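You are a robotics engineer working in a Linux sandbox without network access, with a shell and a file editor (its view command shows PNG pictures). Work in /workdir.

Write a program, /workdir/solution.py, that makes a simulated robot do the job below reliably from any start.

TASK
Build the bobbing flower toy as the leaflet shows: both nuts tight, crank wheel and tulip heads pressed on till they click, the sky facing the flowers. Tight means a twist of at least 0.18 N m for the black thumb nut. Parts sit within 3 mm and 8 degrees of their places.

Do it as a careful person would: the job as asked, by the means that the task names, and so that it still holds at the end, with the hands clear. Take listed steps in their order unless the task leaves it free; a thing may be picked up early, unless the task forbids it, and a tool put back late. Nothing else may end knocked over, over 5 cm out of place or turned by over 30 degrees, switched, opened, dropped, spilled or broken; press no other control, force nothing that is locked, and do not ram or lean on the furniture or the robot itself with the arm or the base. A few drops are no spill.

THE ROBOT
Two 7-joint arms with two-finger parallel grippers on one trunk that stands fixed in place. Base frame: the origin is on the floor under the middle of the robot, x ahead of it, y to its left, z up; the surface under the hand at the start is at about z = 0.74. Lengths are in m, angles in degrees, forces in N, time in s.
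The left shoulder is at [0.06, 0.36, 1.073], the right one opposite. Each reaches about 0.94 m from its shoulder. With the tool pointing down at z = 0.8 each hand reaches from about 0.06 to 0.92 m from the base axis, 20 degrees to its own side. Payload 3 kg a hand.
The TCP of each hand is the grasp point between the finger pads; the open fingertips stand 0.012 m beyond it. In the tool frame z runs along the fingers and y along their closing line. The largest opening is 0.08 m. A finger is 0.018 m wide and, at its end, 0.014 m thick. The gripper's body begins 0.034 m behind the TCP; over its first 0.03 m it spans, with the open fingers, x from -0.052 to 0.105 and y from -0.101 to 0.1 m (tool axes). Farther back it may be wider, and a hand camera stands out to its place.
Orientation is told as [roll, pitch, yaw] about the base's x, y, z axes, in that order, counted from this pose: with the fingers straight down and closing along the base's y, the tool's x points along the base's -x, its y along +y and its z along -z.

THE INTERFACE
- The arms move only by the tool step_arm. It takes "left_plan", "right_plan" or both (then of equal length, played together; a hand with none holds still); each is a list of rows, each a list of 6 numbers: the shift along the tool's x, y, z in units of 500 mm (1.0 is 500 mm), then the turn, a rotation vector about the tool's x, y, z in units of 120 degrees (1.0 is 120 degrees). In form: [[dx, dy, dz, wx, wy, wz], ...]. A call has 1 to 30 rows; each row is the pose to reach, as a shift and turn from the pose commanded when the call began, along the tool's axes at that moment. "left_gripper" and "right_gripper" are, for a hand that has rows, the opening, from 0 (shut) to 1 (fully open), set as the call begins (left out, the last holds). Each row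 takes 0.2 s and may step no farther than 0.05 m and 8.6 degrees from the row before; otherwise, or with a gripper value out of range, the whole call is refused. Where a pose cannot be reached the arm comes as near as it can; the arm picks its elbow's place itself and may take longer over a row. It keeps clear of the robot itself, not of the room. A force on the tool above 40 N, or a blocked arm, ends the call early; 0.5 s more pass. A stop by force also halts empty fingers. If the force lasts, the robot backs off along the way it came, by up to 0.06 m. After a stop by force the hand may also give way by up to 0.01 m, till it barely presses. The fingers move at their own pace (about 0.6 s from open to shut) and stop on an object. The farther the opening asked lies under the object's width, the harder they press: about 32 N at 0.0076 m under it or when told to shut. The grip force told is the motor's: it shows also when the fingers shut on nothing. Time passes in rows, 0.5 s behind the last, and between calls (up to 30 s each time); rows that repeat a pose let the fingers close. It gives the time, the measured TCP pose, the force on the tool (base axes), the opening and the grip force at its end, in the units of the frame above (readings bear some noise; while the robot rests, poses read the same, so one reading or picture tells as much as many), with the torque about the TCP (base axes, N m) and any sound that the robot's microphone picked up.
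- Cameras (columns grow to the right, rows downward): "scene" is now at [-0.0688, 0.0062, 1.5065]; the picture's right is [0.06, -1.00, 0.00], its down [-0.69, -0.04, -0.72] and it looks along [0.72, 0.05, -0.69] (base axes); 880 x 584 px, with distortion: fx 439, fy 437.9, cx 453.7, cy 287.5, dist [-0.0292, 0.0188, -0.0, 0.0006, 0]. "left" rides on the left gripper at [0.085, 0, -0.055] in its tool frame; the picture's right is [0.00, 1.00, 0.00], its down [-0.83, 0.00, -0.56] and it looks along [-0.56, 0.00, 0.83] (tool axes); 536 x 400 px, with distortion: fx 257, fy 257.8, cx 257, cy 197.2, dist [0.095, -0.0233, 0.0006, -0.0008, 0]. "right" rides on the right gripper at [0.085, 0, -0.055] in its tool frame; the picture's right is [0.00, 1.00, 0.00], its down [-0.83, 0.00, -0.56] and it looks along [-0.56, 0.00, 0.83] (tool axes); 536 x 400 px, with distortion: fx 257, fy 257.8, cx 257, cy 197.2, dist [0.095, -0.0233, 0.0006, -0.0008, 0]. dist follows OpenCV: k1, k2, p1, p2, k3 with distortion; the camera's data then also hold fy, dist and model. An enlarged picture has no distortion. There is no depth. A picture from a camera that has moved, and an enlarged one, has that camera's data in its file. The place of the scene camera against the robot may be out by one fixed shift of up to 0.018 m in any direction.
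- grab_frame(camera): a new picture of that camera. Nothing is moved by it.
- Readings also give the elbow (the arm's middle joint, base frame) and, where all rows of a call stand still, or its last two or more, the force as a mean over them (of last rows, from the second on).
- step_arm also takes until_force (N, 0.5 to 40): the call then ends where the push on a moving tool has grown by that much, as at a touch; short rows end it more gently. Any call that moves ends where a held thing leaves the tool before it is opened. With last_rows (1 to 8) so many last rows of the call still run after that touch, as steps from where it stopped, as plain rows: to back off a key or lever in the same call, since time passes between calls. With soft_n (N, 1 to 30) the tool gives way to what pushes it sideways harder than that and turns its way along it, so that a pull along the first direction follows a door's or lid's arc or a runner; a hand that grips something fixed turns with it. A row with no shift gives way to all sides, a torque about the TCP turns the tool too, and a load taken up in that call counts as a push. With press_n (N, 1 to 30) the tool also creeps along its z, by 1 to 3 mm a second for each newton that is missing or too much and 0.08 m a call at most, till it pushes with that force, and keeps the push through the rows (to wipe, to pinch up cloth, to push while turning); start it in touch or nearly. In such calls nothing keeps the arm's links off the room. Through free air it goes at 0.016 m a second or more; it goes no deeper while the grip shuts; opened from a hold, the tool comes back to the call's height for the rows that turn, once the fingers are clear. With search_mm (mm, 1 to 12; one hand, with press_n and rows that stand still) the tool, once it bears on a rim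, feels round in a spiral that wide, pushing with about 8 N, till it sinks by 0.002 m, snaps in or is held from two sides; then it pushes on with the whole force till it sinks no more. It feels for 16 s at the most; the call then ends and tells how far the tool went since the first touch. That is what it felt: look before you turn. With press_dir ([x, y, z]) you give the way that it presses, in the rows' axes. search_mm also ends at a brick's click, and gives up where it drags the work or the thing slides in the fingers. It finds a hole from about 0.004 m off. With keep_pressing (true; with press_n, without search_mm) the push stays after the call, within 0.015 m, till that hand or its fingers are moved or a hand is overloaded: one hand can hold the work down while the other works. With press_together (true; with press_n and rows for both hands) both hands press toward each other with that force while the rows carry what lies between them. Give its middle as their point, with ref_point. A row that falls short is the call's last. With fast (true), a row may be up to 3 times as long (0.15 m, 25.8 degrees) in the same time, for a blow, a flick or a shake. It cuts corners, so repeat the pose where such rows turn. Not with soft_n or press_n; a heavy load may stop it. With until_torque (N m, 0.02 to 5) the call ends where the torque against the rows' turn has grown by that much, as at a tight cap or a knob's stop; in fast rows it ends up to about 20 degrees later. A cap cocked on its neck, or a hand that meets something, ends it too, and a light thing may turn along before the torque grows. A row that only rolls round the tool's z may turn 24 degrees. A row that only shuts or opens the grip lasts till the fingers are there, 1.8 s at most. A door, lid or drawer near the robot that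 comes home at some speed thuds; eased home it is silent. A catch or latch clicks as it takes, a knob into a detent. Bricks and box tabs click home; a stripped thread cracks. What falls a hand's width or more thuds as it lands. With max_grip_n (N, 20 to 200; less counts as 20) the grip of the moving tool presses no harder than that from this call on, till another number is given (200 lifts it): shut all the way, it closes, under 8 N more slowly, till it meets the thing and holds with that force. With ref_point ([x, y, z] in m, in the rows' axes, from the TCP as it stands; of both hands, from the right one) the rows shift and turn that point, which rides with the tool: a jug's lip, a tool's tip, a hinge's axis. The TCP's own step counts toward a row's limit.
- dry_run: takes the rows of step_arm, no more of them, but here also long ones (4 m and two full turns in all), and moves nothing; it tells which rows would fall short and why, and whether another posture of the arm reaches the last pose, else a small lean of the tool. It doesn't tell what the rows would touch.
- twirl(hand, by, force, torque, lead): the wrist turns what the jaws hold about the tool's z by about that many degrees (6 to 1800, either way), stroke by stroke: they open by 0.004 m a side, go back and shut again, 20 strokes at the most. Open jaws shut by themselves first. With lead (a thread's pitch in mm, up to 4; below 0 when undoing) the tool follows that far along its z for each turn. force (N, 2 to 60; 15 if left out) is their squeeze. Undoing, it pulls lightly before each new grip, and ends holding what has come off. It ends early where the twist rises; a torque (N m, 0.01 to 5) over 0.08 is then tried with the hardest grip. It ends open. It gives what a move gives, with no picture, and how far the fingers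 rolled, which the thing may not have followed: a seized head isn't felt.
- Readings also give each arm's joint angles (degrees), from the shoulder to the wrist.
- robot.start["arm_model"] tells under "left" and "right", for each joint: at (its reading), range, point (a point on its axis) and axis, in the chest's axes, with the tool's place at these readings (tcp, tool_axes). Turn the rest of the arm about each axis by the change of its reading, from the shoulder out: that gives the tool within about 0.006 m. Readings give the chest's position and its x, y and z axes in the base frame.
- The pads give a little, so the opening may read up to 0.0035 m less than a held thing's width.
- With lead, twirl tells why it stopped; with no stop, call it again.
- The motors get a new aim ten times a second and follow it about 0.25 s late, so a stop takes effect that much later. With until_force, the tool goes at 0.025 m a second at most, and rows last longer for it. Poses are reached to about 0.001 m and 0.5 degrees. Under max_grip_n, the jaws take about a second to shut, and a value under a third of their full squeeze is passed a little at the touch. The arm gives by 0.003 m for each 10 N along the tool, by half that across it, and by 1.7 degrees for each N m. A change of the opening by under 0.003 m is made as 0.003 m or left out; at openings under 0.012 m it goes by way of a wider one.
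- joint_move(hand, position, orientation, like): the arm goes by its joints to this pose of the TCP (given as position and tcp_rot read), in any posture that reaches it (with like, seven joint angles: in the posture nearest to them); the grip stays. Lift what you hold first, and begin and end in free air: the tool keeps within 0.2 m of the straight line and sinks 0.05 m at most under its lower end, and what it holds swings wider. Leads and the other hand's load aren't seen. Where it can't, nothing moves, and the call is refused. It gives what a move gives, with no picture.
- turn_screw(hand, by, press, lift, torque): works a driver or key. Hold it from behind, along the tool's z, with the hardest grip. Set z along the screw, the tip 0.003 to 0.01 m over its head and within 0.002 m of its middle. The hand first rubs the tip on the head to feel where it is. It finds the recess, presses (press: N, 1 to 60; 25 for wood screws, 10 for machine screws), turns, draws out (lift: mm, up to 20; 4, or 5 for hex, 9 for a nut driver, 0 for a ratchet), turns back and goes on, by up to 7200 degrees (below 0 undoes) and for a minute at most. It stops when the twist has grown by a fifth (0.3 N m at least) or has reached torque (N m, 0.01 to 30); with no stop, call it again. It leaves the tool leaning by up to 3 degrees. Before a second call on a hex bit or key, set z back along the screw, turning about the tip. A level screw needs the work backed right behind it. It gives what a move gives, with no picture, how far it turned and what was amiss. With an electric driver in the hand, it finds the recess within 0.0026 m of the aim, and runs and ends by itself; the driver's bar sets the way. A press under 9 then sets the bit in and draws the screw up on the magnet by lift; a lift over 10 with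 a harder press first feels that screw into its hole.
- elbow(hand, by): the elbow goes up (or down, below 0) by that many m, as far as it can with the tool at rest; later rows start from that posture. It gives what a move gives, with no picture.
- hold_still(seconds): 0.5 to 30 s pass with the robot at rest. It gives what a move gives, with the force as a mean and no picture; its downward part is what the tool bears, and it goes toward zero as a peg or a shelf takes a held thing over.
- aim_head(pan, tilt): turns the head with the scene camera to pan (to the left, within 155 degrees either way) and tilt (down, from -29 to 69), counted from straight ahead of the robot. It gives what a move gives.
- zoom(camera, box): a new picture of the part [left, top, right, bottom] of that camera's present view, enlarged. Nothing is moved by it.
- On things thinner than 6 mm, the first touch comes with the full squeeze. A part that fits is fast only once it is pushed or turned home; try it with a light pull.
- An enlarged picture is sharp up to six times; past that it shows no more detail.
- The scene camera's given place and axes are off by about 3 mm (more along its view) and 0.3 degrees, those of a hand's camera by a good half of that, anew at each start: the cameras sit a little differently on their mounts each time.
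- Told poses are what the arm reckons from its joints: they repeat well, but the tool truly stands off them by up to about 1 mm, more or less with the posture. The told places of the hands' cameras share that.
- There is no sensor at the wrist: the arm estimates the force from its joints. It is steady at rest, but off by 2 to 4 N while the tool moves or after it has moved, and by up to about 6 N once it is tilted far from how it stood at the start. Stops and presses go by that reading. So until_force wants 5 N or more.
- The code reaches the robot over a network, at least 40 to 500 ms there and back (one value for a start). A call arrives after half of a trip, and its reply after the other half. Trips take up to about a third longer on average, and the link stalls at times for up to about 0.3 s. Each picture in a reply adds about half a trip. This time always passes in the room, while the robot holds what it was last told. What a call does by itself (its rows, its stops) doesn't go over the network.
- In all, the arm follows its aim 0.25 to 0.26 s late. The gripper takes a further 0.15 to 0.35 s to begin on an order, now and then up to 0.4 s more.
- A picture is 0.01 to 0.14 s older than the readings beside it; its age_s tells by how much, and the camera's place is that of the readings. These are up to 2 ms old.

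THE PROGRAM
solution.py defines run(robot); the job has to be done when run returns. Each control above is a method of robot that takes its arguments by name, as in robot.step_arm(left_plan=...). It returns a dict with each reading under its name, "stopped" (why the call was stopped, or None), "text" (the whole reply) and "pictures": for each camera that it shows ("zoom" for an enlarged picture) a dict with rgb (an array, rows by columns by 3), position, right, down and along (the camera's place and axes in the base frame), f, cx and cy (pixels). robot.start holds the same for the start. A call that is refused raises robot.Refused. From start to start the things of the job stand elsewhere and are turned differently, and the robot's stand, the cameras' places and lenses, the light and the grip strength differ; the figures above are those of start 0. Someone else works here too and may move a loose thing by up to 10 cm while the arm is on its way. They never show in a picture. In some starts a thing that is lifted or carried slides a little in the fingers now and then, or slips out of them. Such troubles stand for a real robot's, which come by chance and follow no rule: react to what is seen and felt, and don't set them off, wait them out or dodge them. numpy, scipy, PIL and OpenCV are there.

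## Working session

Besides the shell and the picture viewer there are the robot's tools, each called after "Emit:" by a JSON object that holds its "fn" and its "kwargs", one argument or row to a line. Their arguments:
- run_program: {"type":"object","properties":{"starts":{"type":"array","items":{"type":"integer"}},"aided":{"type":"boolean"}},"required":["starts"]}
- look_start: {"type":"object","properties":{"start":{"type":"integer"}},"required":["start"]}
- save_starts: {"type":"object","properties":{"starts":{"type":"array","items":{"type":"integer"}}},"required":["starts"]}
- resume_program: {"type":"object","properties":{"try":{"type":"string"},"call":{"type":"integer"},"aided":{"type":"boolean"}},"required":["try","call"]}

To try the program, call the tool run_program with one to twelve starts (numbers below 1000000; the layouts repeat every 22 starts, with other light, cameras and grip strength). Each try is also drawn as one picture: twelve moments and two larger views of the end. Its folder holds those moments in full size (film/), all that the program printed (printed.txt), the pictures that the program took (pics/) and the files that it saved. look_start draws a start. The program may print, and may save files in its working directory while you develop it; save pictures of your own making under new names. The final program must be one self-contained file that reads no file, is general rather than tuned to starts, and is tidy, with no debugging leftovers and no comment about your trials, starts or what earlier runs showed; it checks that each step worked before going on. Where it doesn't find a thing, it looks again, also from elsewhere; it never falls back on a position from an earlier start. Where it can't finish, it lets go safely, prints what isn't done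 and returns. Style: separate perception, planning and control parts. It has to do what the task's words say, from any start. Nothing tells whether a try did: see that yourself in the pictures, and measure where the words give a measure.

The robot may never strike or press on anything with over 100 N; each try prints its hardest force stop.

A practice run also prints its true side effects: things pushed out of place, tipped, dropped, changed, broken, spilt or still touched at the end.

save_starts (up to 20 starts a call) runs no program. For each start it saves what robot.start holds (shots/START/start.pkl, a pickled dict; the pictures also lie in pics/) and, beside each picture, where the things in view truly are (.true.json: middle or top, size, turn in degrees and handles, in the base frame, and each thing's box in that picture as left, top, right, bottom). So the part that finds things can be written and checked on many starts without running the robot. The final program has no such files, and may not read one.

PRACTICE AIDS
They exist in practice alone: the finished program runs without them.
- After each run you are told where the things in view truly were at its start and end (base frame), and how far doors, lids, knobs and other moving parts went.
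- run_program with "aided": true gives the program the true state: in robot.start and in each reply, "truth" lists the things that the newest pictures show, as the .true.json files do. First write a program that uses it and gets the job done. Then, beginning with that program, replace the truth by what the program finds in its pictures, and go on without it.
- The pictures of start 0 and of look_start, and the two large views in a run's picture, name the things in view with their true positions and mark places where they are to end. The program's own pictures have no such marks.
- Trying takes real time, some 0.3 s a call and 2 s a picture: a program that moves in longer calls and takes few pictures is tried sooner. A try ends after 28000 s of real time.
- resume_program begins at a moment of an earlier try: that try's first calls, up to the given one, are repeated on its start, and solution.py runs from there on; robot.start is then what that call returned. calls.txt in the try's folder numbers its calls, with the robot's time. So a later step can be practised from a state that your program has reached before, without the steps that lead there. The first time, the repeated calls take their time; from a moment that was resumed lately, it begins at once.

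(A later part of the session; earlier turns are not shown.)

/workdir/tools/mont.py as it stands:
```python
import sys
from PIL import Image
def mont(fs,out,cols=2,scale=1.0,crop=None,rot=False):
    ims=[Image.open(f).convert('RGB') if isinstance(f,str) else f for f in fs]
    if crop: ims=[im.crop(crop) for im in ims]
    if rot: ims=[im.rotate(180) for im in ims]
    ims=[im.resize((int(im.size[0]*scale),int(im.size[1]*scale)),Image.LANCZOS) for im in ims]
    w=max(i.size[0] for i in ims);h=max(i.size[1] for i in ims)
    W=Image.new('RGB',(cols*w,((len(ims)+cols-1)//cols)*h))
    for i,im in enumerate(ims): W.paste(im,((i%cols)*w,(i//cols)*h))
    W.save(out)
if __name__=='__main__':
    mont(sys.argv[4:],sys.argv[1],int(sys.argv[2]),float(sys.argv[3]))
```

View /workdir/pics/a.png

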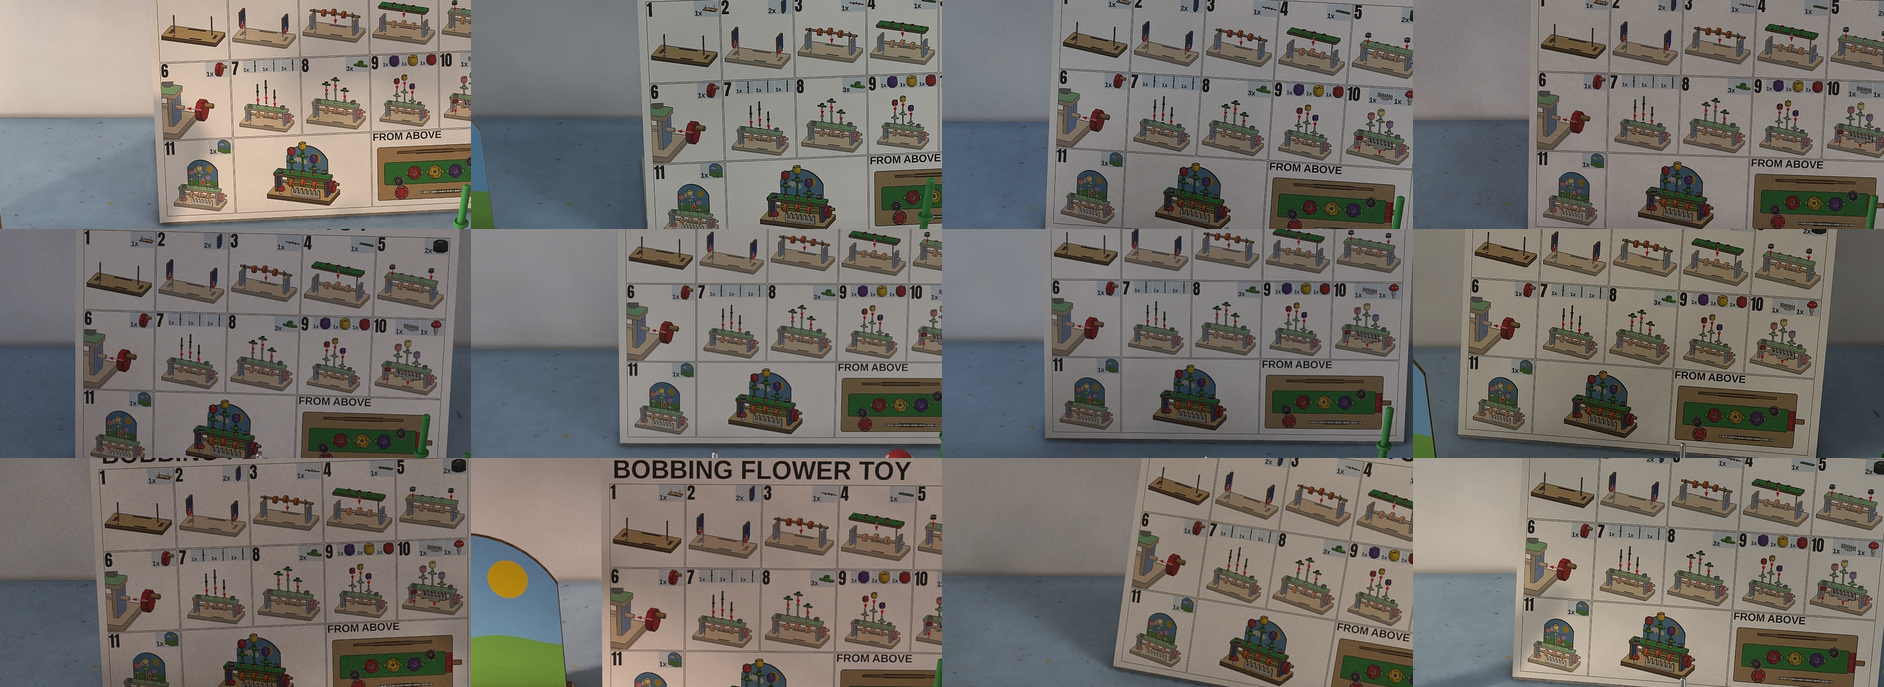

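```bash
cd /workdir; mkdir -p dev
cat > dev/lib0.py <<'EOF'
import numpy as np, pickle, os
from scipy.spatial.transform import Rotation as Rot
R0=np.diag([-1.,1,-1])
def rz(a): return Rot.from_euler('z',a,degrees=True).as_matrix()
def ry(a): return Rot.from_euler('y',a,degrees=True).as_matrix()
def rx(a): return Rot.from_euler('x',a,degrees=True).as_matrix()
def tool(yaw=0,lean=0,az=None):
    "tool pointing down turned by yaw, fingers leaning outwards by lean towards azimuth az"
    az=yaw if az is None else az
    return rz(az)@ry(-lean)@rz(yaw-az)@R0
CAM=np.array([.085,0,-.055])
class Bot:
    def __init__(s,robot):
        s.r=robot; s.st=robot.start; s.shots=[]; s.log=open('log.txt','w')
    def call(s,name,**k):
        r=getattr(s.r,name)(**k)
        if 'left_position' in r: s.st=r
        if r.get('stopped'): print(name,'stopped:',r['stopped'])
        s.log.write(f"{name} { {a:b for a,b in k.items() if 'plan' not in a} }\n{r['text']}\n\n"); s.log.flush()
        return r
    def pose(s,h): return np.array(s.st[h+'_position'],float), Rot.from_euler('xyz',s.st[h+'_tcp_rot'],degrees=True).as_matrix()@R0
    def rows(s,h,p,R,step=.04,n=None):
        p0,Ra=s.pose(h)
        R=Ra if R is None else R
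        d=Ra.T@(np.array(p)-p0); w=np.degrees(Rot.from_matrix(Ra.T@R).as_rotvec())
        n=n or max(1,int(np.ceil(max(np.linalg.norm(d)/step,np.linalg.norm(w)/8))))
        return [list(np.r_[d/.5,w/120]*(i+1)/n) for i in range(n)]
    def move(s,h,p,R=None,step=.04,grip=None,**k):
        rows=s.rows(h,p,R,step)
        if grip is not None: k[h+'_gripper']=grip/.08
        if len(rows)>30:
            s.call('step_arm',**{h+'_plan':rows[:30]},**k); return s.move(h,p,R,step,grip,**k)
        r=s.call('step_arm',**{h+'_plan':rows},**k)
        e=np.linalg.norm(s.pose(h)[0]-p)
        if e>.003 and not r['stopped']: print('short',h,np.round(p,3),round(e,4))
        return r
    def grip(s,h,w,**k): return s.call('step_arm',**{h+'_plan':[[0]*6],h+'_gripper':w/.08},**k)
    def frame(s,c,tag=''):
        p=s.call('grab_frame',camera=c)['pictures'][c]; s.keep(p,c,tag); return p
    def keep(s,p,c,tag):
        s.shots.append(dict(p,cam=c,tag=tag,pose=None if c=='scene' else s.pose(c),opening=None if c=='scene' else s.st[c+'_opening']))
    def zoomat(s,c,X,mag,tag='',ref=None):
        if c=='scene':
            pos,ax,f,cx,cy,W,H=ref['position'],np.array([ref['right'],ref['down'],ref['along']]),ref['f'],ref['cx'],ref['cy'],880,584
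        else:
            p,R=s.pose(c); pos=p+R@CAM
            ax=(R@np.array([[0,1,0],[-.826,0,-.5637],[-.5637,0,.826]]).T).T; f,cx,cy,W,H=257,257,197.2,536,400
        d=ax@(np.array(X)-pos); u=cx+f*d[0]/d[2]; v=cy+f*d[1]/d[2]
        w,h=W/mag/2,H/mag/2
        u=np.clip(u,w,W-w); v=np.clip(v,h,H-h)
        p=s.call('zoom',camera=c,box=[int(round(u-w)),int(round(v-h)),int(round(u+w)),int(round(v+h))])['pictures']['zoom']
        s.keep(p,c,tag); return p
    def save(s): pickle.dump(s.shots,open('shots.pkl','wb'))
def viewpose(X,dist,yaw,look,off=20):
    "camera at dist from X, looking at angle `look` from vertical; X is off degrees from the tool axis"
    R=tool(yaw,look-off)
    d=rz(yaw)@np.array([np.sin(np.radians(look)),0,-np.cos(np.radians(look))])
    return np.array(X)-dist*d-R@CAM,R
EOF
cat > solution.py <<'EOF'
import sys; sys.path.insert(0,'/workdir/dev')
from lib0 import *
def run(robot):
    b=Bot(robot)
    def view(h,X,dist,yaw,look,mags,tag,off=20,pts=None):
        p,R=viewpose(X,dist,yaw,look,off)
        if p[2]<0.9: print('low',tag,p)
        b.move(h,p,R)
        for m in mags: b.zoomat(h,X,m,tag)
        for Y,m in (pts or []): b.zoomat(h,Y,m,tag)
    B=np.array([.785,.074,.76]); u=np.array([0,-1,0.]); 
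    b.move('right',[.5,-.45,1.05],tool())
    for c in('left','right'):
        b.frame(c,'fingers')
        p,R=b.pose(c)
        for y in(-.04,.04): b.zoomat(c,p+R@[0,y,0],4,'fingers')
    b.grip('left',.02); p,R=b.pose('left'); b.zoomat('left',p,3,'fingers'); b.grip('left',.08)
    P=[(B+u*k,4) for k in(-.105,0,.105)]
    view('left',B,.25,0,12,[1.5],'base',pts=P)
    view('left',B+[0,0,.03],.28,0,55,[1.6],'base',pts=P+[(B+u*k+[0,0,.085],6) for k in(-.095,.095)])
    view('left',B,.28,-60,35,[1.6],'base',pts=P)
    C=np.array([.658,.033,.773])
    view('left',C,.24,0,5,[1.5],'cam',pts=[(C+u*k,4) for k in(-.09,0,.09)])
    view('left',C,.28,0,60,[1.8],'cam',pts=[(C+u*k,4) for k in(-.09,0,.09)])
    view('left',C,.28,-80,60,[3],'cam')
    D=np.array([.579,.025,.753])
    view('left',D,.24,0,5,[1.5],'deck',pts=[(D+u*k,4) for k in(-.09,0,.09)])
    view('left',D,.28,0,55,[1.8],'deck',pts=[(D+u*k,4) for k in(-.09,0,.09)])
    W=np.array([.628,.293,.79])
    view('left',W,.24,0,5,[2.2],'wall')
    view('left',W,.26,0,55,[2.2],'wall')
    view('left',W,.26,-70,50,[2.2],'wall',pts=[(W+[0,-.06,-.02],5)])
    view('left',W,.26,70,50,[2.2],'wall',pts=[(W+[0,-.06,-.02],5)])
    S=np.array([.84,.365,.83])
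    view('left',S,.36,0,55,[1.8],'sky',pts=[([.805,.37,.775],3.5)])
    view('left',S,.36,-50,45,[1.8],'sky',pts=[([.805,.37,.775],3.5)])
    b.move('left',[.5,.45,1.05],tool())
    T=np.array([.867,-.19,.81])
    view('right',T,.28,0,60,[2.0],'stem',pts=[([.867,-.118,.79],6),([.867,-.21,.83],6),([.80,-.17,.755],6)])
    view('right',T,.28,40,35,[2.0],'stem',pts=[([.867,-.118,.79],6),([.867,-.21,.83],6),([.80,-.17,.755],6)])
    N=np.array([.627,-.156,.748])
    view('right',N,.22,0,2,[6],'nut',pts=[([.551,-.146,.747],6)])
    view('right',N,.26,0,55,[6],'nut',pts=[([.551,-.146,.747],6),([.739,-.136,.747],6)])
    view('right',[.79,-.2,.755],.24,0,10,[2.5],'tulip',pts=[([.80,-.17,.755],6)])
    b.move('right',[.5,-.45,1.05],tool())
    b.save()
    print(len(b.shots), os.getcwd())
EOF
```

```text
(no output)
```

Emit:
{"fn": "run_program", "kwargs": {
  "starts": [0]
}}

```text
start 0: the program ran to its end; ended at 89 s after 87 calls; force stops 0; side effects: none; picture: runs/005_start0/film.png
truly, at the start (base frame, m): crank toy base middle [0.785, 0.074, 0.798], turned -91.0 degrees; blue side wall middle [0.634, 0.351, 0.791], turned -95.0 degrees; blue side wall middle [0.628, 0.293, 0.791], turned -95.0 degrees; camshaft middle [0.658, 0.033, 0.773], turned 99.0 degrees; green deck middle [0.579, 0.025, 0.753], turned -91.0 degrees; medium green stem middle [0.867, -0.256, 0.809], turned -90.0 degrees; leaf pair middle [0.739, -0.136, 0.747], turned -75.0 degrees; long green stem middle [0.867, -0.164, 0.821], turned -90.0 degrees; leaf pair middle [0.551, -0.146, 0.747], turned -109.0 degrees; short green stem middle [0.867, -0.21, 0.798], turned -90.0 degrees; leaf pair middle [0.624, -0.319, 0.747], turned -56.0 degrees; red toadstool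 middle [0.867, -0.118, 0.784], turned -90.0 degrees; white fence middle [0.805, 0.37, 0.775], turned -97.0 degrees; sky board middle [0.867, 0.363, 0.852], turned -97.0 degrees; black thumb nut middle [0.627, -0.156, 0.748], turned -71.0 degrees; black thumb nut middle [0.619, -0.235, 0.748], turned -107.0 degrees
truly, at the end (base frame, m): crank toy base middle [0.785, 0.074, 0.798], turned -91.0 degrees; blue side wall middle [0.634, 0.351, 0.791], turned -95.0 degrees; blue side wall middle [0.628, 0.293, 0.791], turned -95.0 degrees; camshaft middle [0.658, 0.033, 0.773], turned 99.0 degrees; green deck middle [0.579, 0.025, 0.753], turned -91.0 degrees; medium green stem middle [0.867, -0.256, 0.809], turned -90.0 degrees; leaf pair middle [0.739, -0.136, 0.747], turned -75.0 degrees; long green stem middle [0.867, -0.164, 0.821], turned -90.0 degrees; leaf pair middle [0.551, -0.146, 0.747], turned -109.0 degrees; short green stem middle [0.867, -0.21, 0.798], turned -90.0 degrees; leaf pair middle [0.624, -0.319, 0.747], turned -56.0 degrees; red toadstool middle [0.867, -0.118, 0.784], turned -90.0 degrees; white fence middle [0.805, 0.37, 0.775], turned -97.0 degrees; sky board middle [0.867, 0.363, 0.852], turned -97.0 degrees; black thumb nut middle [0.627, -0.156, 0.748], turned -71.0 degrees; black thumb nut middle [0.619, -0.235, 0.748], turned -107.0 degrees
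short left [0.81  0.074 0.938] 0.0303
low nut [ 0.68316598 -0.156       0.88929143]
short right [ 0.822 -0.2    0.922] 0.0072
63 /workdir/runs/005_start0
```

```bash
cd /workdir; ls runs | tail -3; ls runs/005_start0
```

```text
004_start8
004_start9
005_start0
calls.txt
film
film.png
log.txt
pics
printed.txt
shots.pkl
solution.py
```

```bash
cd /workdir; cat > tools/shots.py <<'EOF'
import sys,pickle; sys.path.insert(0,'/workdir/tools')
from mont import mont
from PIL import Image, ImageDraw
def show(run,idx,cols=4,scale=1,out='/workdir/pics/a.png',rot=True):
    S=pickle.load(open(f'/workdir/runs/{run}/shots.pkl','rb'))
    ims=[]
    for i in idx:
        im=Image.fromarray(S[i]['rgb'])
        if rot and S[i]['cam']!='scene': im=im.rotate(180)
        ImageDraw.Draw(im).text((3,3),f"{i} {S[i]['tag']}",fill=(255,255,0)); ims.append(im)
    mont(ims,out,cols,scale)
EOF
python3 - <<'EOF'
import sys,pickle; sys.path.insert(0,'tools'); sys.path.insert(0,'dev')
from shots import *; from lib0 import *
S=pickle.load(open('runs/005_start0/shots.pkl','rb'))
print([(i,s['tag']) for i,s in enumerate(S)])
print(set(s['rgb'].shape for s in S))
for i in (0,1,3,6,7,11,17,21,25,30,47,51,55,60):
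    s=S[i]; p,R=s['pose']; print(i,s['cam'],s['f'],np.round(R.T@(s['position']-p)*1000,2),np.round(R.T@s['along'],4),np.round(R.T@s['right'],4))
show('005_start0',[0,1,2,6,7,8,9,10,11,12,15,17],4,0.85)
EOF
```

```text
[(0, 'fingers'), (1, 'fingers'), (2, 'fingers'), (3, 'fingers'), (4, 'fingers'), (5, 'fingers'), (6, 'fingers'), (7, 'base'), (8, 'base'), (9, 'base'), (10, 'base'), (11, 'base'), (12, 'base'), (13, 'base'), (14, 'base'), (15, 'base'), (16, 'base'), (17, 'base'), (18, 'base'), (19, 'base'), (20, 'base'), (21, 'cam'), (22, 'cam'), (23, 'cam'), (24, 'cam'), (25, 'cam'), (26, 'cam'), (27, 'cam'), (28, 'cam'), (29, 'cam'), (30, 'deck'), (31, 'deck'), (32, 'deck'), (33, 'deck'), (34, 'deck'), (35, 'deck'), (36, 'deck'), (37, 'deck'), (38, 'wall'), (39, 'wall'), (40, 'wall'), (41, 'wall'), (42, 'wall'), (43, 'wall'), (44, 'sky'), (45, 'sky'), (46, 'sky'), (47, 'sky'), (48, 'stem'), (49, 'stem'), (50, 'stem'), (51, 'stem'), (52, 'stem'), (53, 'stem'), (54, 'stem'), (55, 'stem'), (56, 'nut'), (57, 'nut'), (58, 'nut'), (59, 'nut'), (60, 'nut'), (61, 'tulip'), (62, 'tulip')]
{(400, 536, 3), (396, 536, 3)}
0 left 257.0 [ 84.9   0.1 -54.2] [-0.5636  0.0012  0.8261] [-8.0e-04  1.0e+00 -2.1e-03]
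1 left 1048.8 [ 84.9   0.4 -54.3] [-0.5637  0.0015  0.826 ] [-3.0e-04  1.0e+00 -2.1e-03]
3 right 257.0 [ 85.5    1.15 -55.25] [-0.5619 -0.0014  0.8272] [-1.1e-03  1.0e+00  9.0e-04]
6 left 783.9 [ 84.8   0.3 -54.2] [-0.5637  0.0015  0.826 ] [-3.0e-04  1.0e+00 -2.1e-03]
7 left 394.5 [ 84.5    0.27 -54.54] [-5.637e-01  1.000e-04  8.261e-01] [ 1.e-04  1.e+00 -1.e-04]
11 left 421.1 [ 84.93   0.18 -54.1 ] [-0.5618  0.0016  0.8273] [ 3.0e-04  1.0e+00 -1.7e-03]
17 left 421.1 [ 85.96   0.48 -53.61] [-0.5621  0.0044  0.8271] [ 0.0027  1.     -0.0035]
21 left 394.7 [ 84.35   0.47 -54.13] [-5.631e-01 -5.000e-04  8.265e-01] [-0.0023  1.     -0.001 ]
25 left 470.8 [ 85.39   0.36 -54.28] [-0.5631  0.0017  0.8265] [-0.0015  1.     -0.0031]
30 left 394.7 [ 84.39   0.1  -54.47] [-0.5639  0.0018  0.8258] [ 4.0e-04  1.0e+00 -1.8e-03]
47 left 911.4 [ 85.31  -0.13 -53.57] [-0.563   0.0062  0.8265] [ 0.0033  1.     -0.0051]
51 right 1586.2 [ 85.42   1.66 -55.21] [-0.5656  0.0028  0.8247] [ 6.0e-04  1.0e+00 -2.8e-03]
55 right 1582.0 [ 84.53   1.23 -54.74] [-0.5649 -0.0025  0.8251] [-0.0012  0.9999  0.0023]
60 right 1549.5 [ 85.05   1.29 -55.44] [-0.5644  0.0014  0.8256] [ 1.0e-04  1.0e+00 -1.7e-03]
```

View /workdir/pics/a.png

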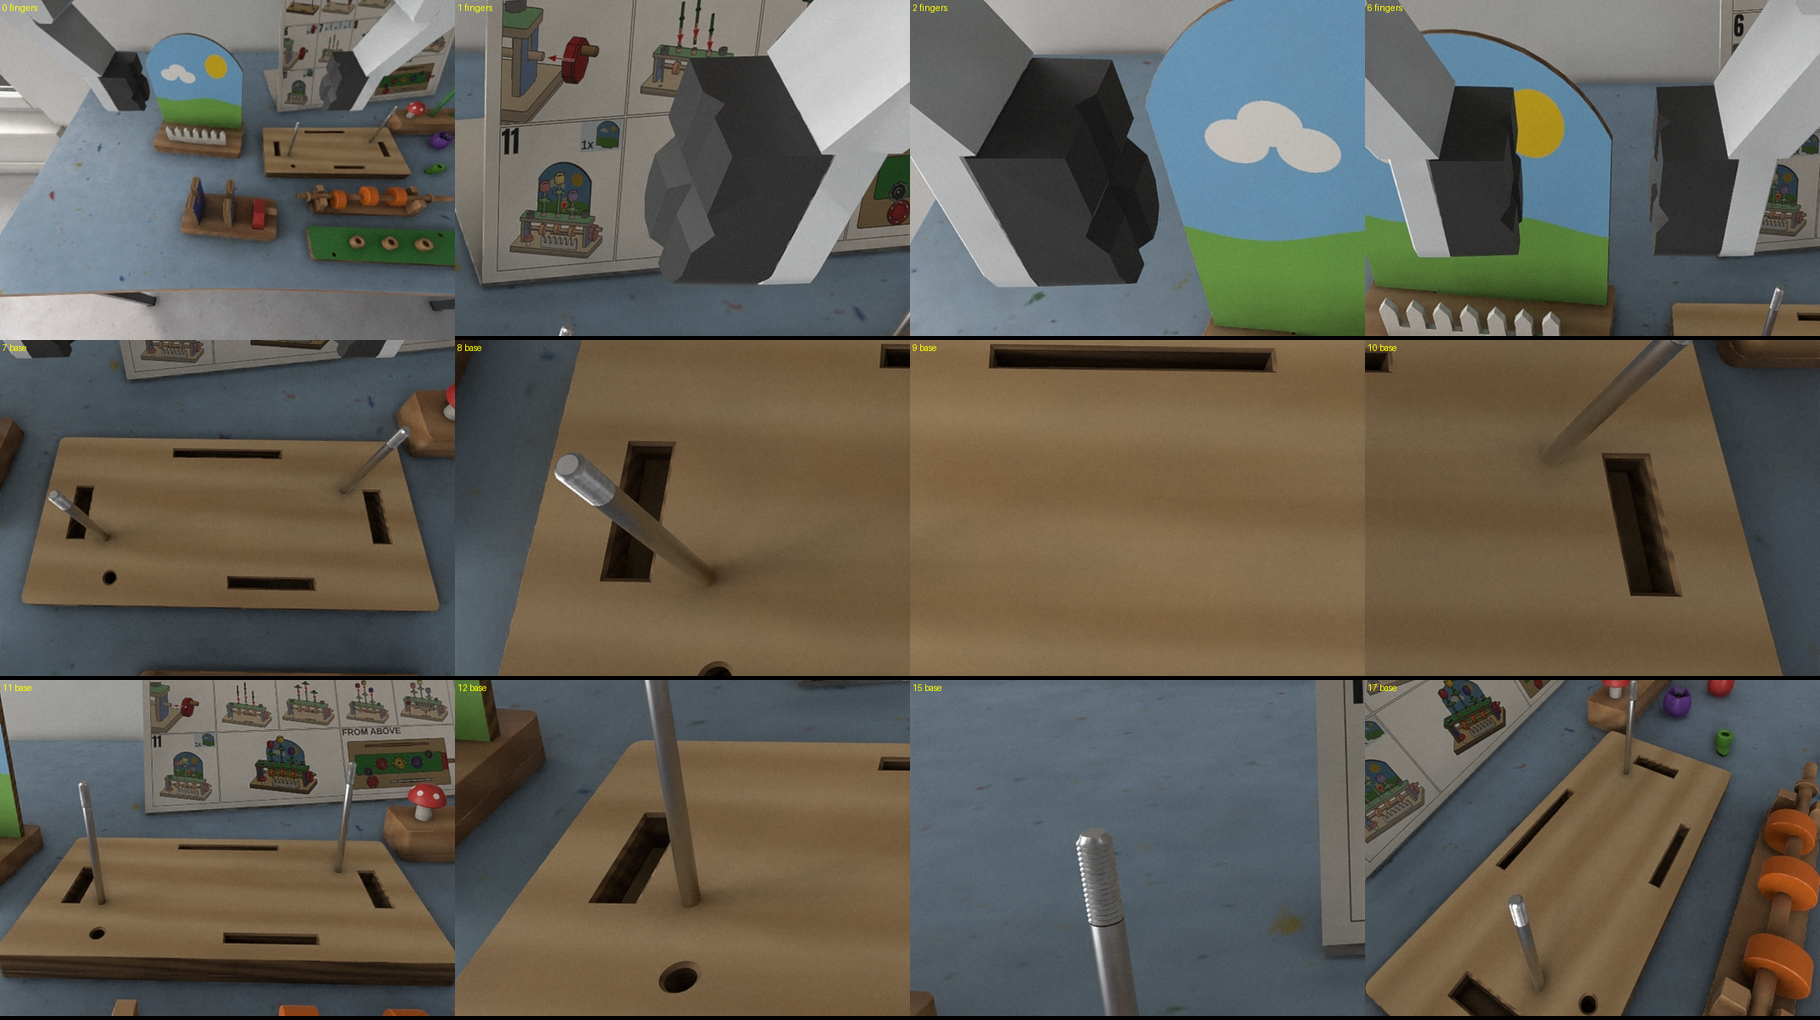

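```bash
cd /workdir; python3 - <<'EOF'
import sys,pickle; sys.path.insert(0,'tools'); sys.path.insert(0,'dev')
from shots import *
show('005_start0',[21,22,24,25,26,29,30,31,34,38,39,40,41,42,43,44],4,0.85)
show('005_start0',[45,46,47,48,49,50,51,52,56,57,58,59,61,62,54,55],4,0.85,out='pics/b.png')
EOF
grep -E "^(zoom|grab|step_arm|left_position|left_tcp|time)" runs/005_start0/log.txt | head -40 | cut -c1-90 | paste -sd' ' | cut -c1-1500
```

```text
step_arm {} time: 2.5 left_position: [0.5461, 0.2814, 1.0864] left_tcp_rot: [0.0, 0.0, 0.0] grab_frame {'camera': 'left'} zoom {'camera': 'left', 'box': [80, 255, 214, 355]} zoom {'camera': 'left', 'box': [300, 255, 434, 355]} grab_frame {'camera': 'right'} zoom {'camera': 'right', 'box': [80, 255, 214, 355]} zoom {'camera': 'right', 'box': [300, 255, 434, 355]} step_arm {'left_gripper': 0.25} time: 6.7 left_position: [0.5459, 0.2815, 1.0865] left_tcp_rot: [0.0, 0.0, 0.0] zoom {'camera': 'left', 'box': [168, 238, 346, 372]} step_arm {'left_gripper': 1.0} time: 8.8 left_position: [0.5459, 0.2815, 1.0865] left_tcp_rot: [0.0, 0.0, 0.0] step_arm {} time: 11.7 left_position: [0.7872, 0.0911, 0.9495] left_tcp_rot: [0.0, 7.2, -0.1] zoom {'camera': 'left', 'box': [61, 16, 419, 282]} zoom {'camera': 'left', 'box': [277, 99, 411, 199]} zoom {'camera': 'left', 'box': [173, 99, 307, 199]} zoom {'camera': 'left', 'box': [70, 99, 204, 199]} step_arm {} time: 15.5 left_position: [0.6567, 0.0737, 0.9546] left_tcp_rot: [-0.1, -35.0, 0.1] zoom {'camera': 'left', 'box': [90, 6, 425, 256]} zoom {'camera': 'left', 'box': [286, 59, 420, 159]} zoom {'camera': 'left', 'box': [190, 58, 324, 158]} zoom {'camera': 'left', 'box': [95, 58, 229, 158]} zoom {'camera': 'left', 'box': [310, 146, 399, 212]} zoom {'camera': 'left', 'box': [116, 145, 205, 212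]} step_arm {} time: 20.0 left_position: [0.7527, 0.1289, 0.9584]
```

View /workdir/pics/a.png

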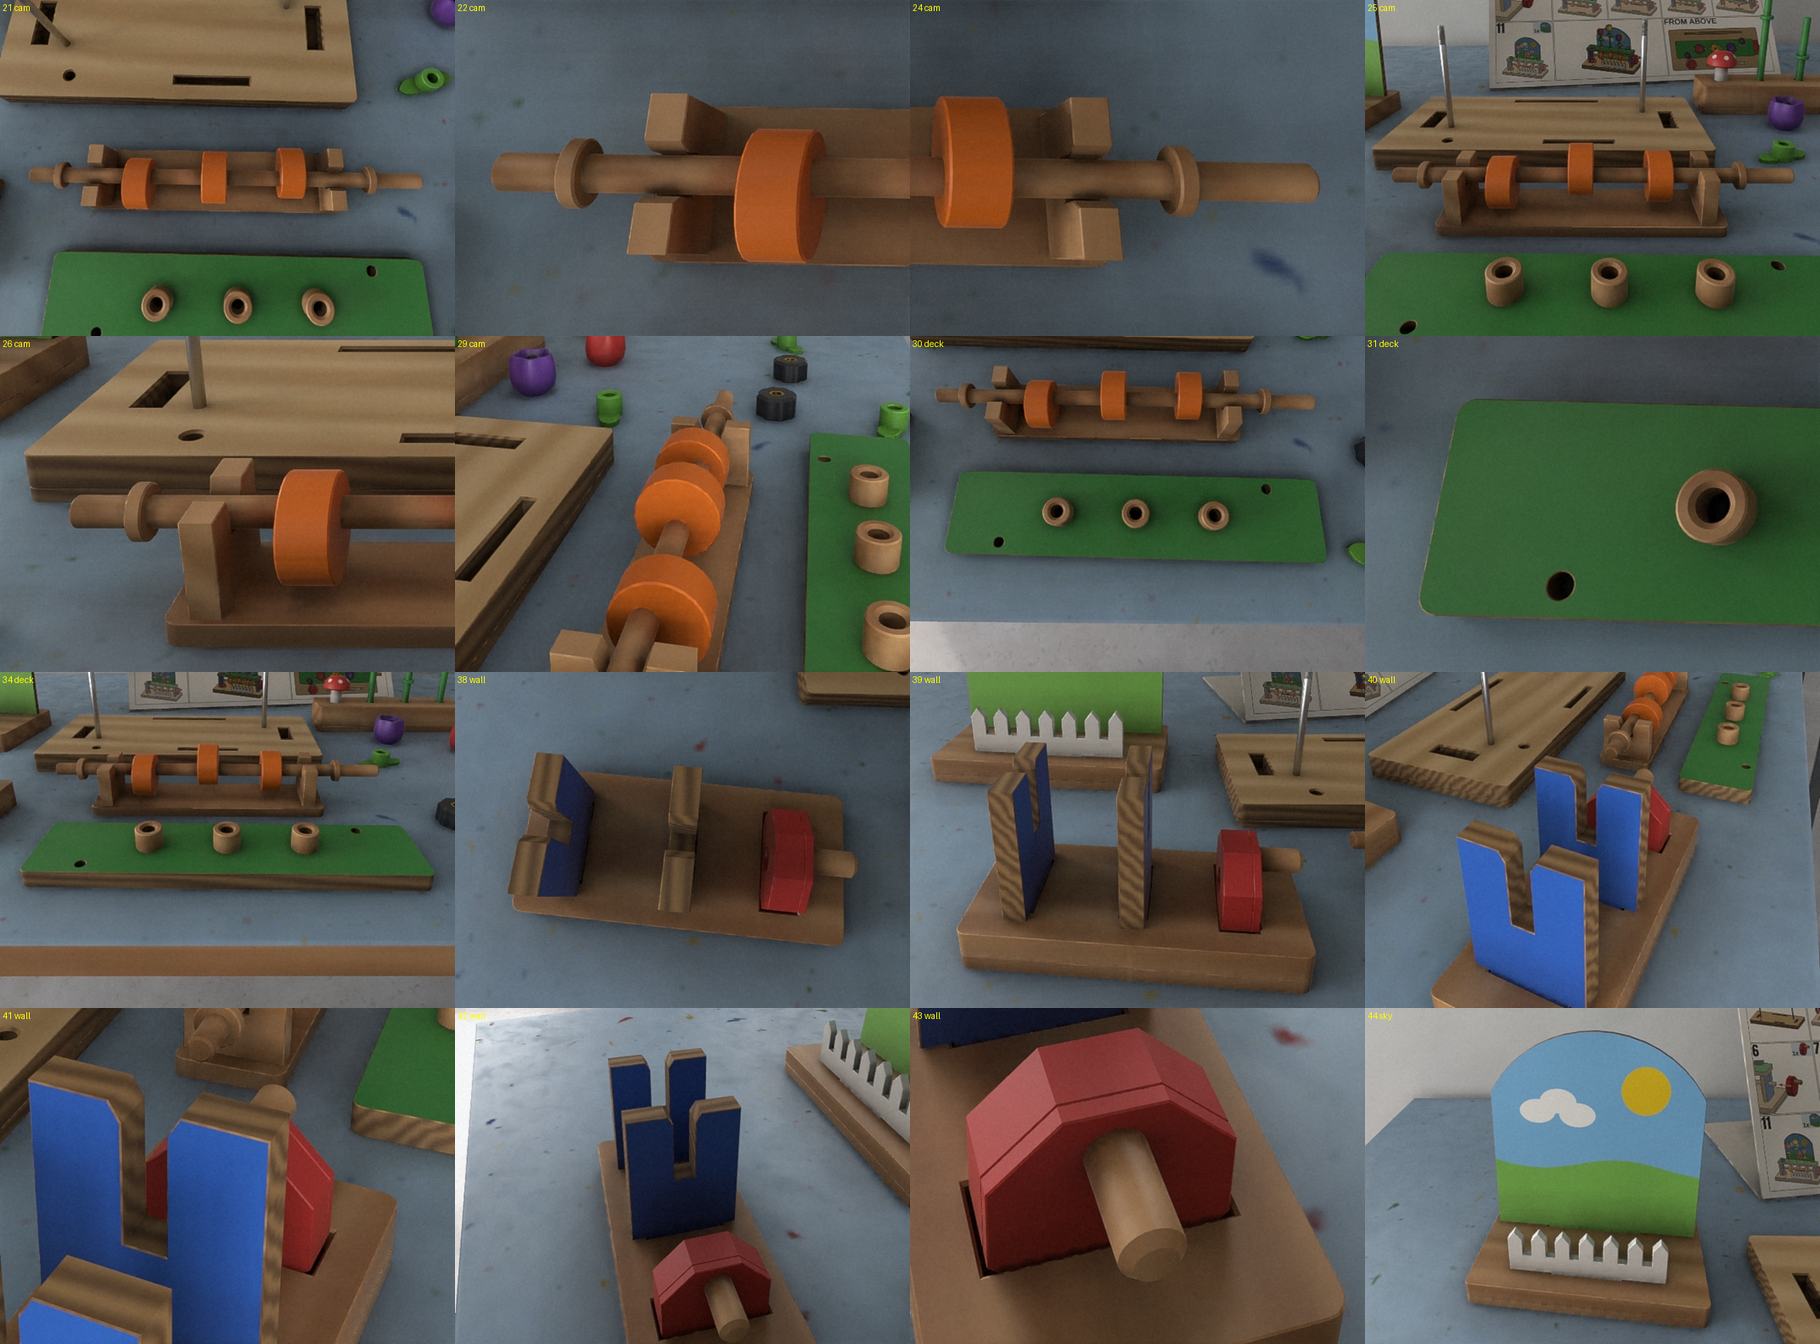

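View /workdir/pics/b.png

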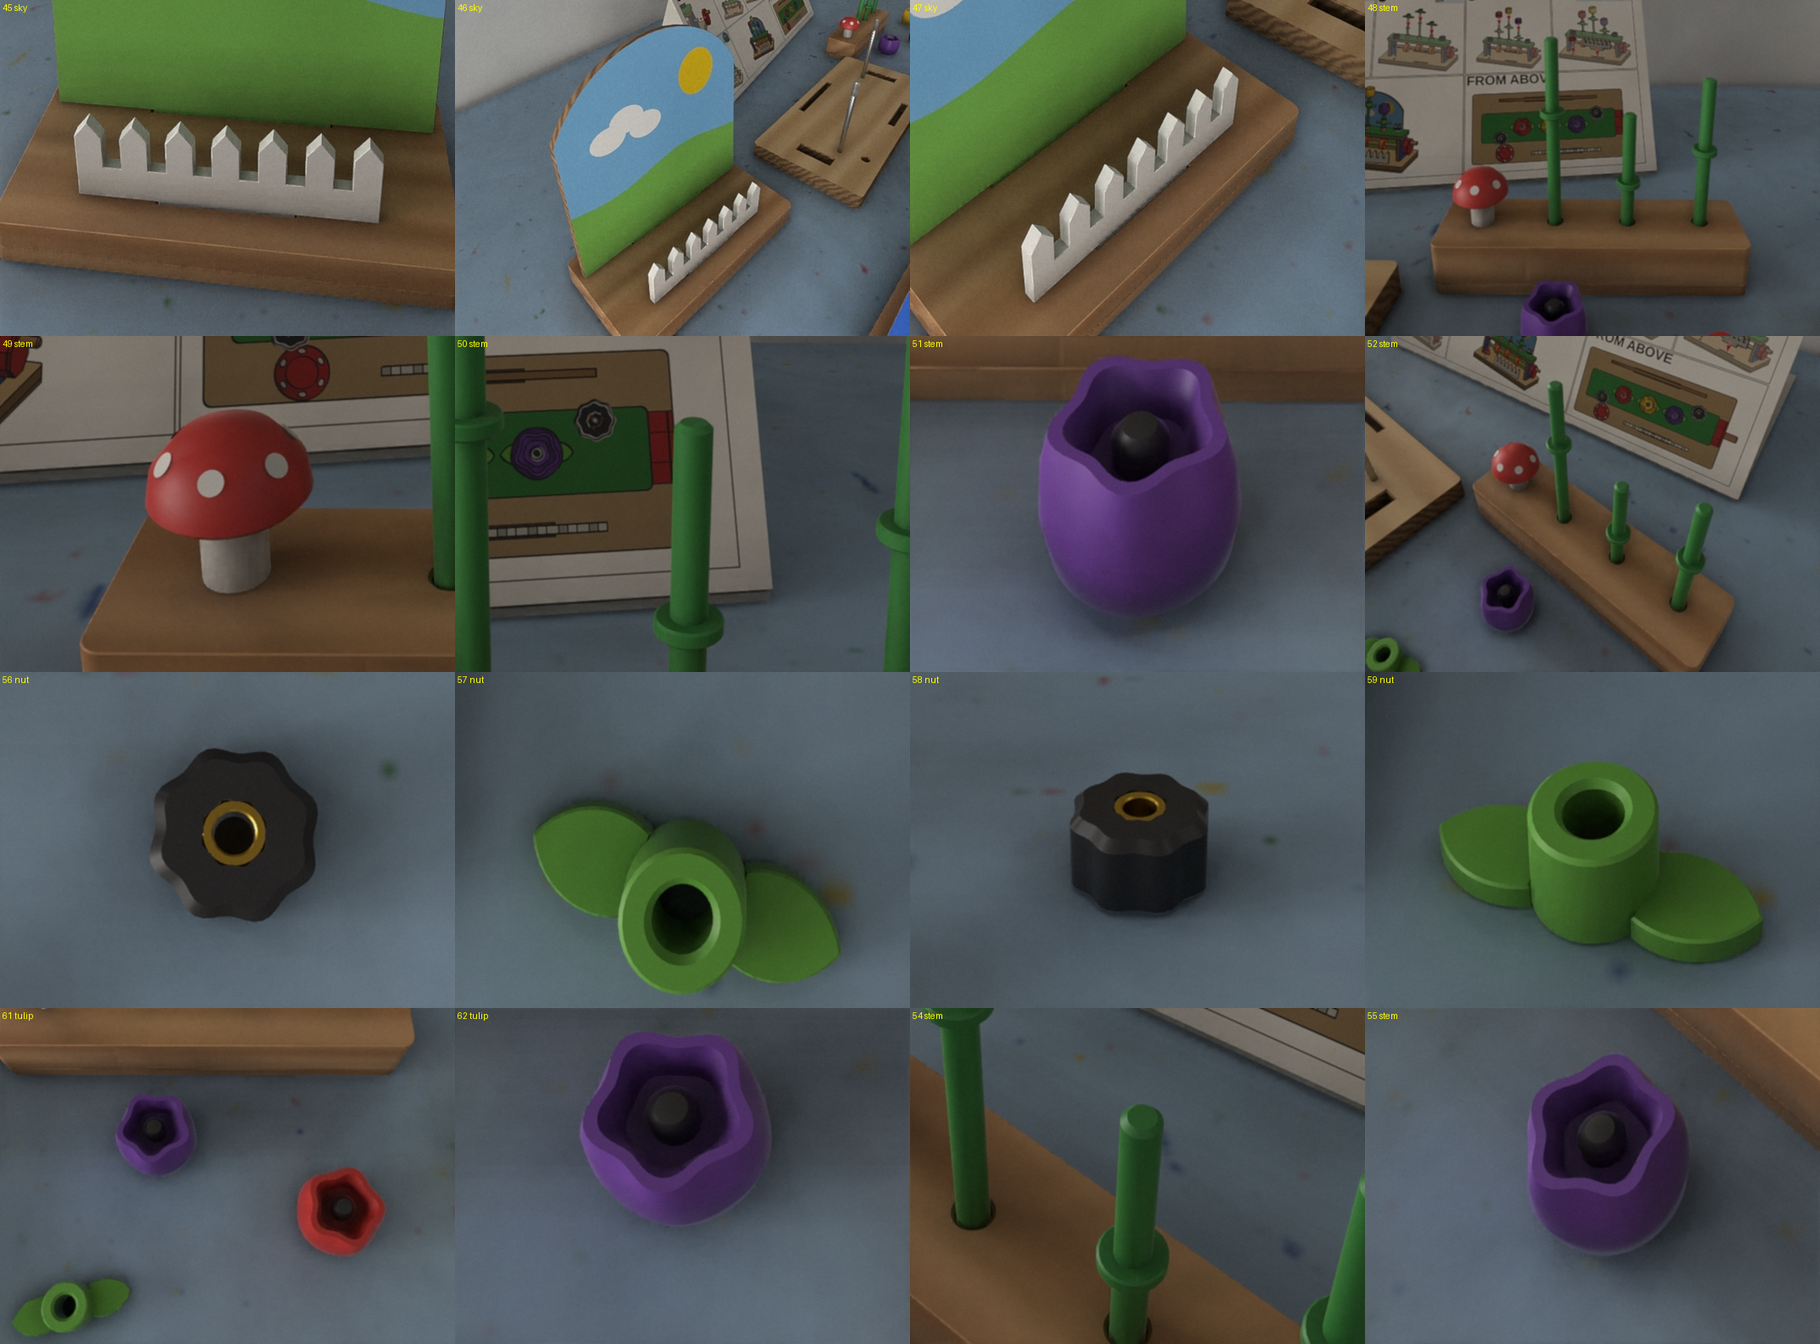

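```bash
cd /workdir; cat > solution.py <<'EOF'
import sys; sys.path.insert(0,'/workdir/dev')
from lib0 import *
def run(robot):
    b=Bot(robot)
    b.move('right',[.5,-.45,1.05],tool(),grip=0)
    b.grip('left',0)
    def push(h,p,d,R,tag):
        p=np.array(p)
        b.move(h,[p[0],p[1],.95],R); b.move(h,p+[0,0,.02],R); b.move(h,p,R,until_force=8)
        f0=np.array(b.st[h+'_contact_force'])
        r=b.move(h,p+d,R,step=.004,until_force=12)
        print(tag,np.round(b.pose(h)[0]-p,4),np.array(b.st[h+'_contact_force'])-f0)
        b.move(h,b.pose(h)[0]-np.array(d)*.2,R)
        q=b.pose(h)[0]; b.move(h,[q[0],q[1],.97],R)
    push('left',[.56,.24,.762],[.05,0,0],tool(),'wall rack')
    push('left',[.755,.37,.762],[.04,0,0],tool(0,30),'sky rack')
    b.move('left',[.7,.17,.97],tool())
    # drag base by its left stud
    R=tool()
    b.move('left',[.769,.17,.90],R,grip=.03); b.move('left',[.769,.17,.835],R); b.grip('left',0)
    print('stud',b.st['left_opening'],b.st['left_gripper_force'])
    f0=np.array(b.st['left_contact_force'])
    b.move('left',[.82,.20,.835],R,step=.003,until_force=15)
    print('drag',b.pose('left')[0],np.array(b.st['left_contact_force'])-f0)
    b.move('left',[.845,.245,.835],R,step=.003,until_force=15)
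    print('drag',b.pose('left')[0],np.array(b.st['left_contact_force'])-f0)
    b.grip('left',.03); b.move('left',b.pose('left')[0]+[-.0,0,.08],R); b.move('left',[.5,.45,1.05],tool())
    push('right',[.705,-.02,.756],[-.035,0,0],tool(),'cradle')
    push('right',[.815,-.275,.765],[.045,0,0],tool(0,25),'stem rack')
    b.move('right',[.5,-.45,1.05],tool())
    ref=b.frame('scene'); b.zoomat('scene',[.75,.05,.77],2.2,ref=ref)
    b.save()
EOF
```

```text
(no output)
```

Emit:
{"fn": "run_program", "kwargs": {
  "starts": [0]
}}

```text
start 0: the program ran to its end; ended at 79 s after 38 calls; force stops 0; side effects: none; picture: runs/006_start0/film.png
truly, at the start (base frame, m): crank toy base middle [0.785, 0.074, 0.798], turned -91.0 degrees; blue side wall middle [0.634, 0.351, 0.791], turned -95.0 degrees; blue side wall middle [0.628, 0.293, 0.791], turned -95.0 degrees; camshaft middle [0.658, 0.033, 0.773], turned 99.0 degrees; green deck middle [0.579, 0.025, 0.753], turned -91.0 degrees; medium green stem middle [0.867, -0.256, 0.809], turned -90.0 degrees; leaf pair middle [0.739, -0.136, 0.747], turned -75.0 degrees; long green stem middle [0.867, -0.164, 0.821], turned -90.0 degrees; leaf pair middle [0.551, -0.146, 0.747], turned -109.0 degrees; short green stem middle [0.867, -0.21, 0.798], turned -90.0 degrees; leaf pair middle [0.624, -0.319, 0.747], turned -56.0 degrees; red toadstool middle [0.867, -0.118, 0.784], turned -90.0 degrees; white fence middle [0.805, 0.37, 0.775], turned -97.0 degrees; sky board middle [0.867, 0.363, 0.852], turned -97.0 degrees; black thumb nut middle [0.627, -0.156, 0.748], turned -71.0 degrees; black thumb nut middle [0.619, -0.235, 0.748], turned -107.0 degrees
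truly, at the end (base frame, m): crank toy base middle [0.843, 0.148, 0.798], turned -100.0 degrees; blue side wall middle [0.654, 0.35, 0.791], turned -86.0 degrees; blue side wall middle [0.657, 0.293, 0.791], turned -88.0 degrees; camshaft middle [0.644, 0.035, 0.773], turned 172.0 degrees; green deck middle [0.579, 0.025, 0.753], turned -91.0 degrees; medium green stem middle [0.898, -0.254, 0.809], turned -80.0 degrees; leaf pair middle [0.739, -0.136, 0.747], turned -75.0 degrees; long green stem middle [0.881, -0.163, 0.821], turned -80.0 degrees; leaf pair middle [0.551, -0.146, 0.747], turned -109.0 degrees; short green stem middle [0.889, -0.208, 0.798], turned -80.0 degrees; leaf pair middle [0.624, -0.319, 0.747], turned -56.0 degrees; red toadstool middle [0.873, -0.118, 0.784], turned -80.0 degrees; white fence middle [0.832, 0.4, 0.775], turned -100.0 degrees; sky board middle [0.893, 0.388, 0.852], turned -101.0 degrees; black thumb nut middle [0.627, -0.156, 0.748], turned -71.0 degrees; black thumb nut middle [0.619, -0.235, 0.748], turned -107.0 degrees
wall rack [0.0498 0.0007 0.    ] [-0.9 -1.6  1. ]
step_arm stopped: stopped in row 1 (left hand): the force on the tool changed by as much as was asked; the commanded pose now lies on the row's line, as far along as the tool got
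step_arm stopped: stopped in row 9 (left hand): the force on the tool changed by as much as was asked; the commanded pose now lies on the row's line, as far along as the tool got
sky rack [ 0.0252 -0.0003  0.0045] [-0.9 -1.7  1.5]
short left [0.772 0.37  0.97 ] 0.0054
stud 0.0056 32.0
drag [0.8202 0.2003 0.8351] [-0.5  1.4 -1.6]
step_arm stopped: stopped in row 18 (left hand): the force on the tool changed by as much as was asked; the commanded pose now lies on the row's line, as far along as the tool got
drag [0.8433 0.2428 0.835 ] [ 1.7  4.7 -1.8]
cradle [-0.0359 -0.0004  0.0006] [2.  0.9 0.6]
stem rack [ 0.045  -0.0006  0.0006] [-1.  2.  0.]
```

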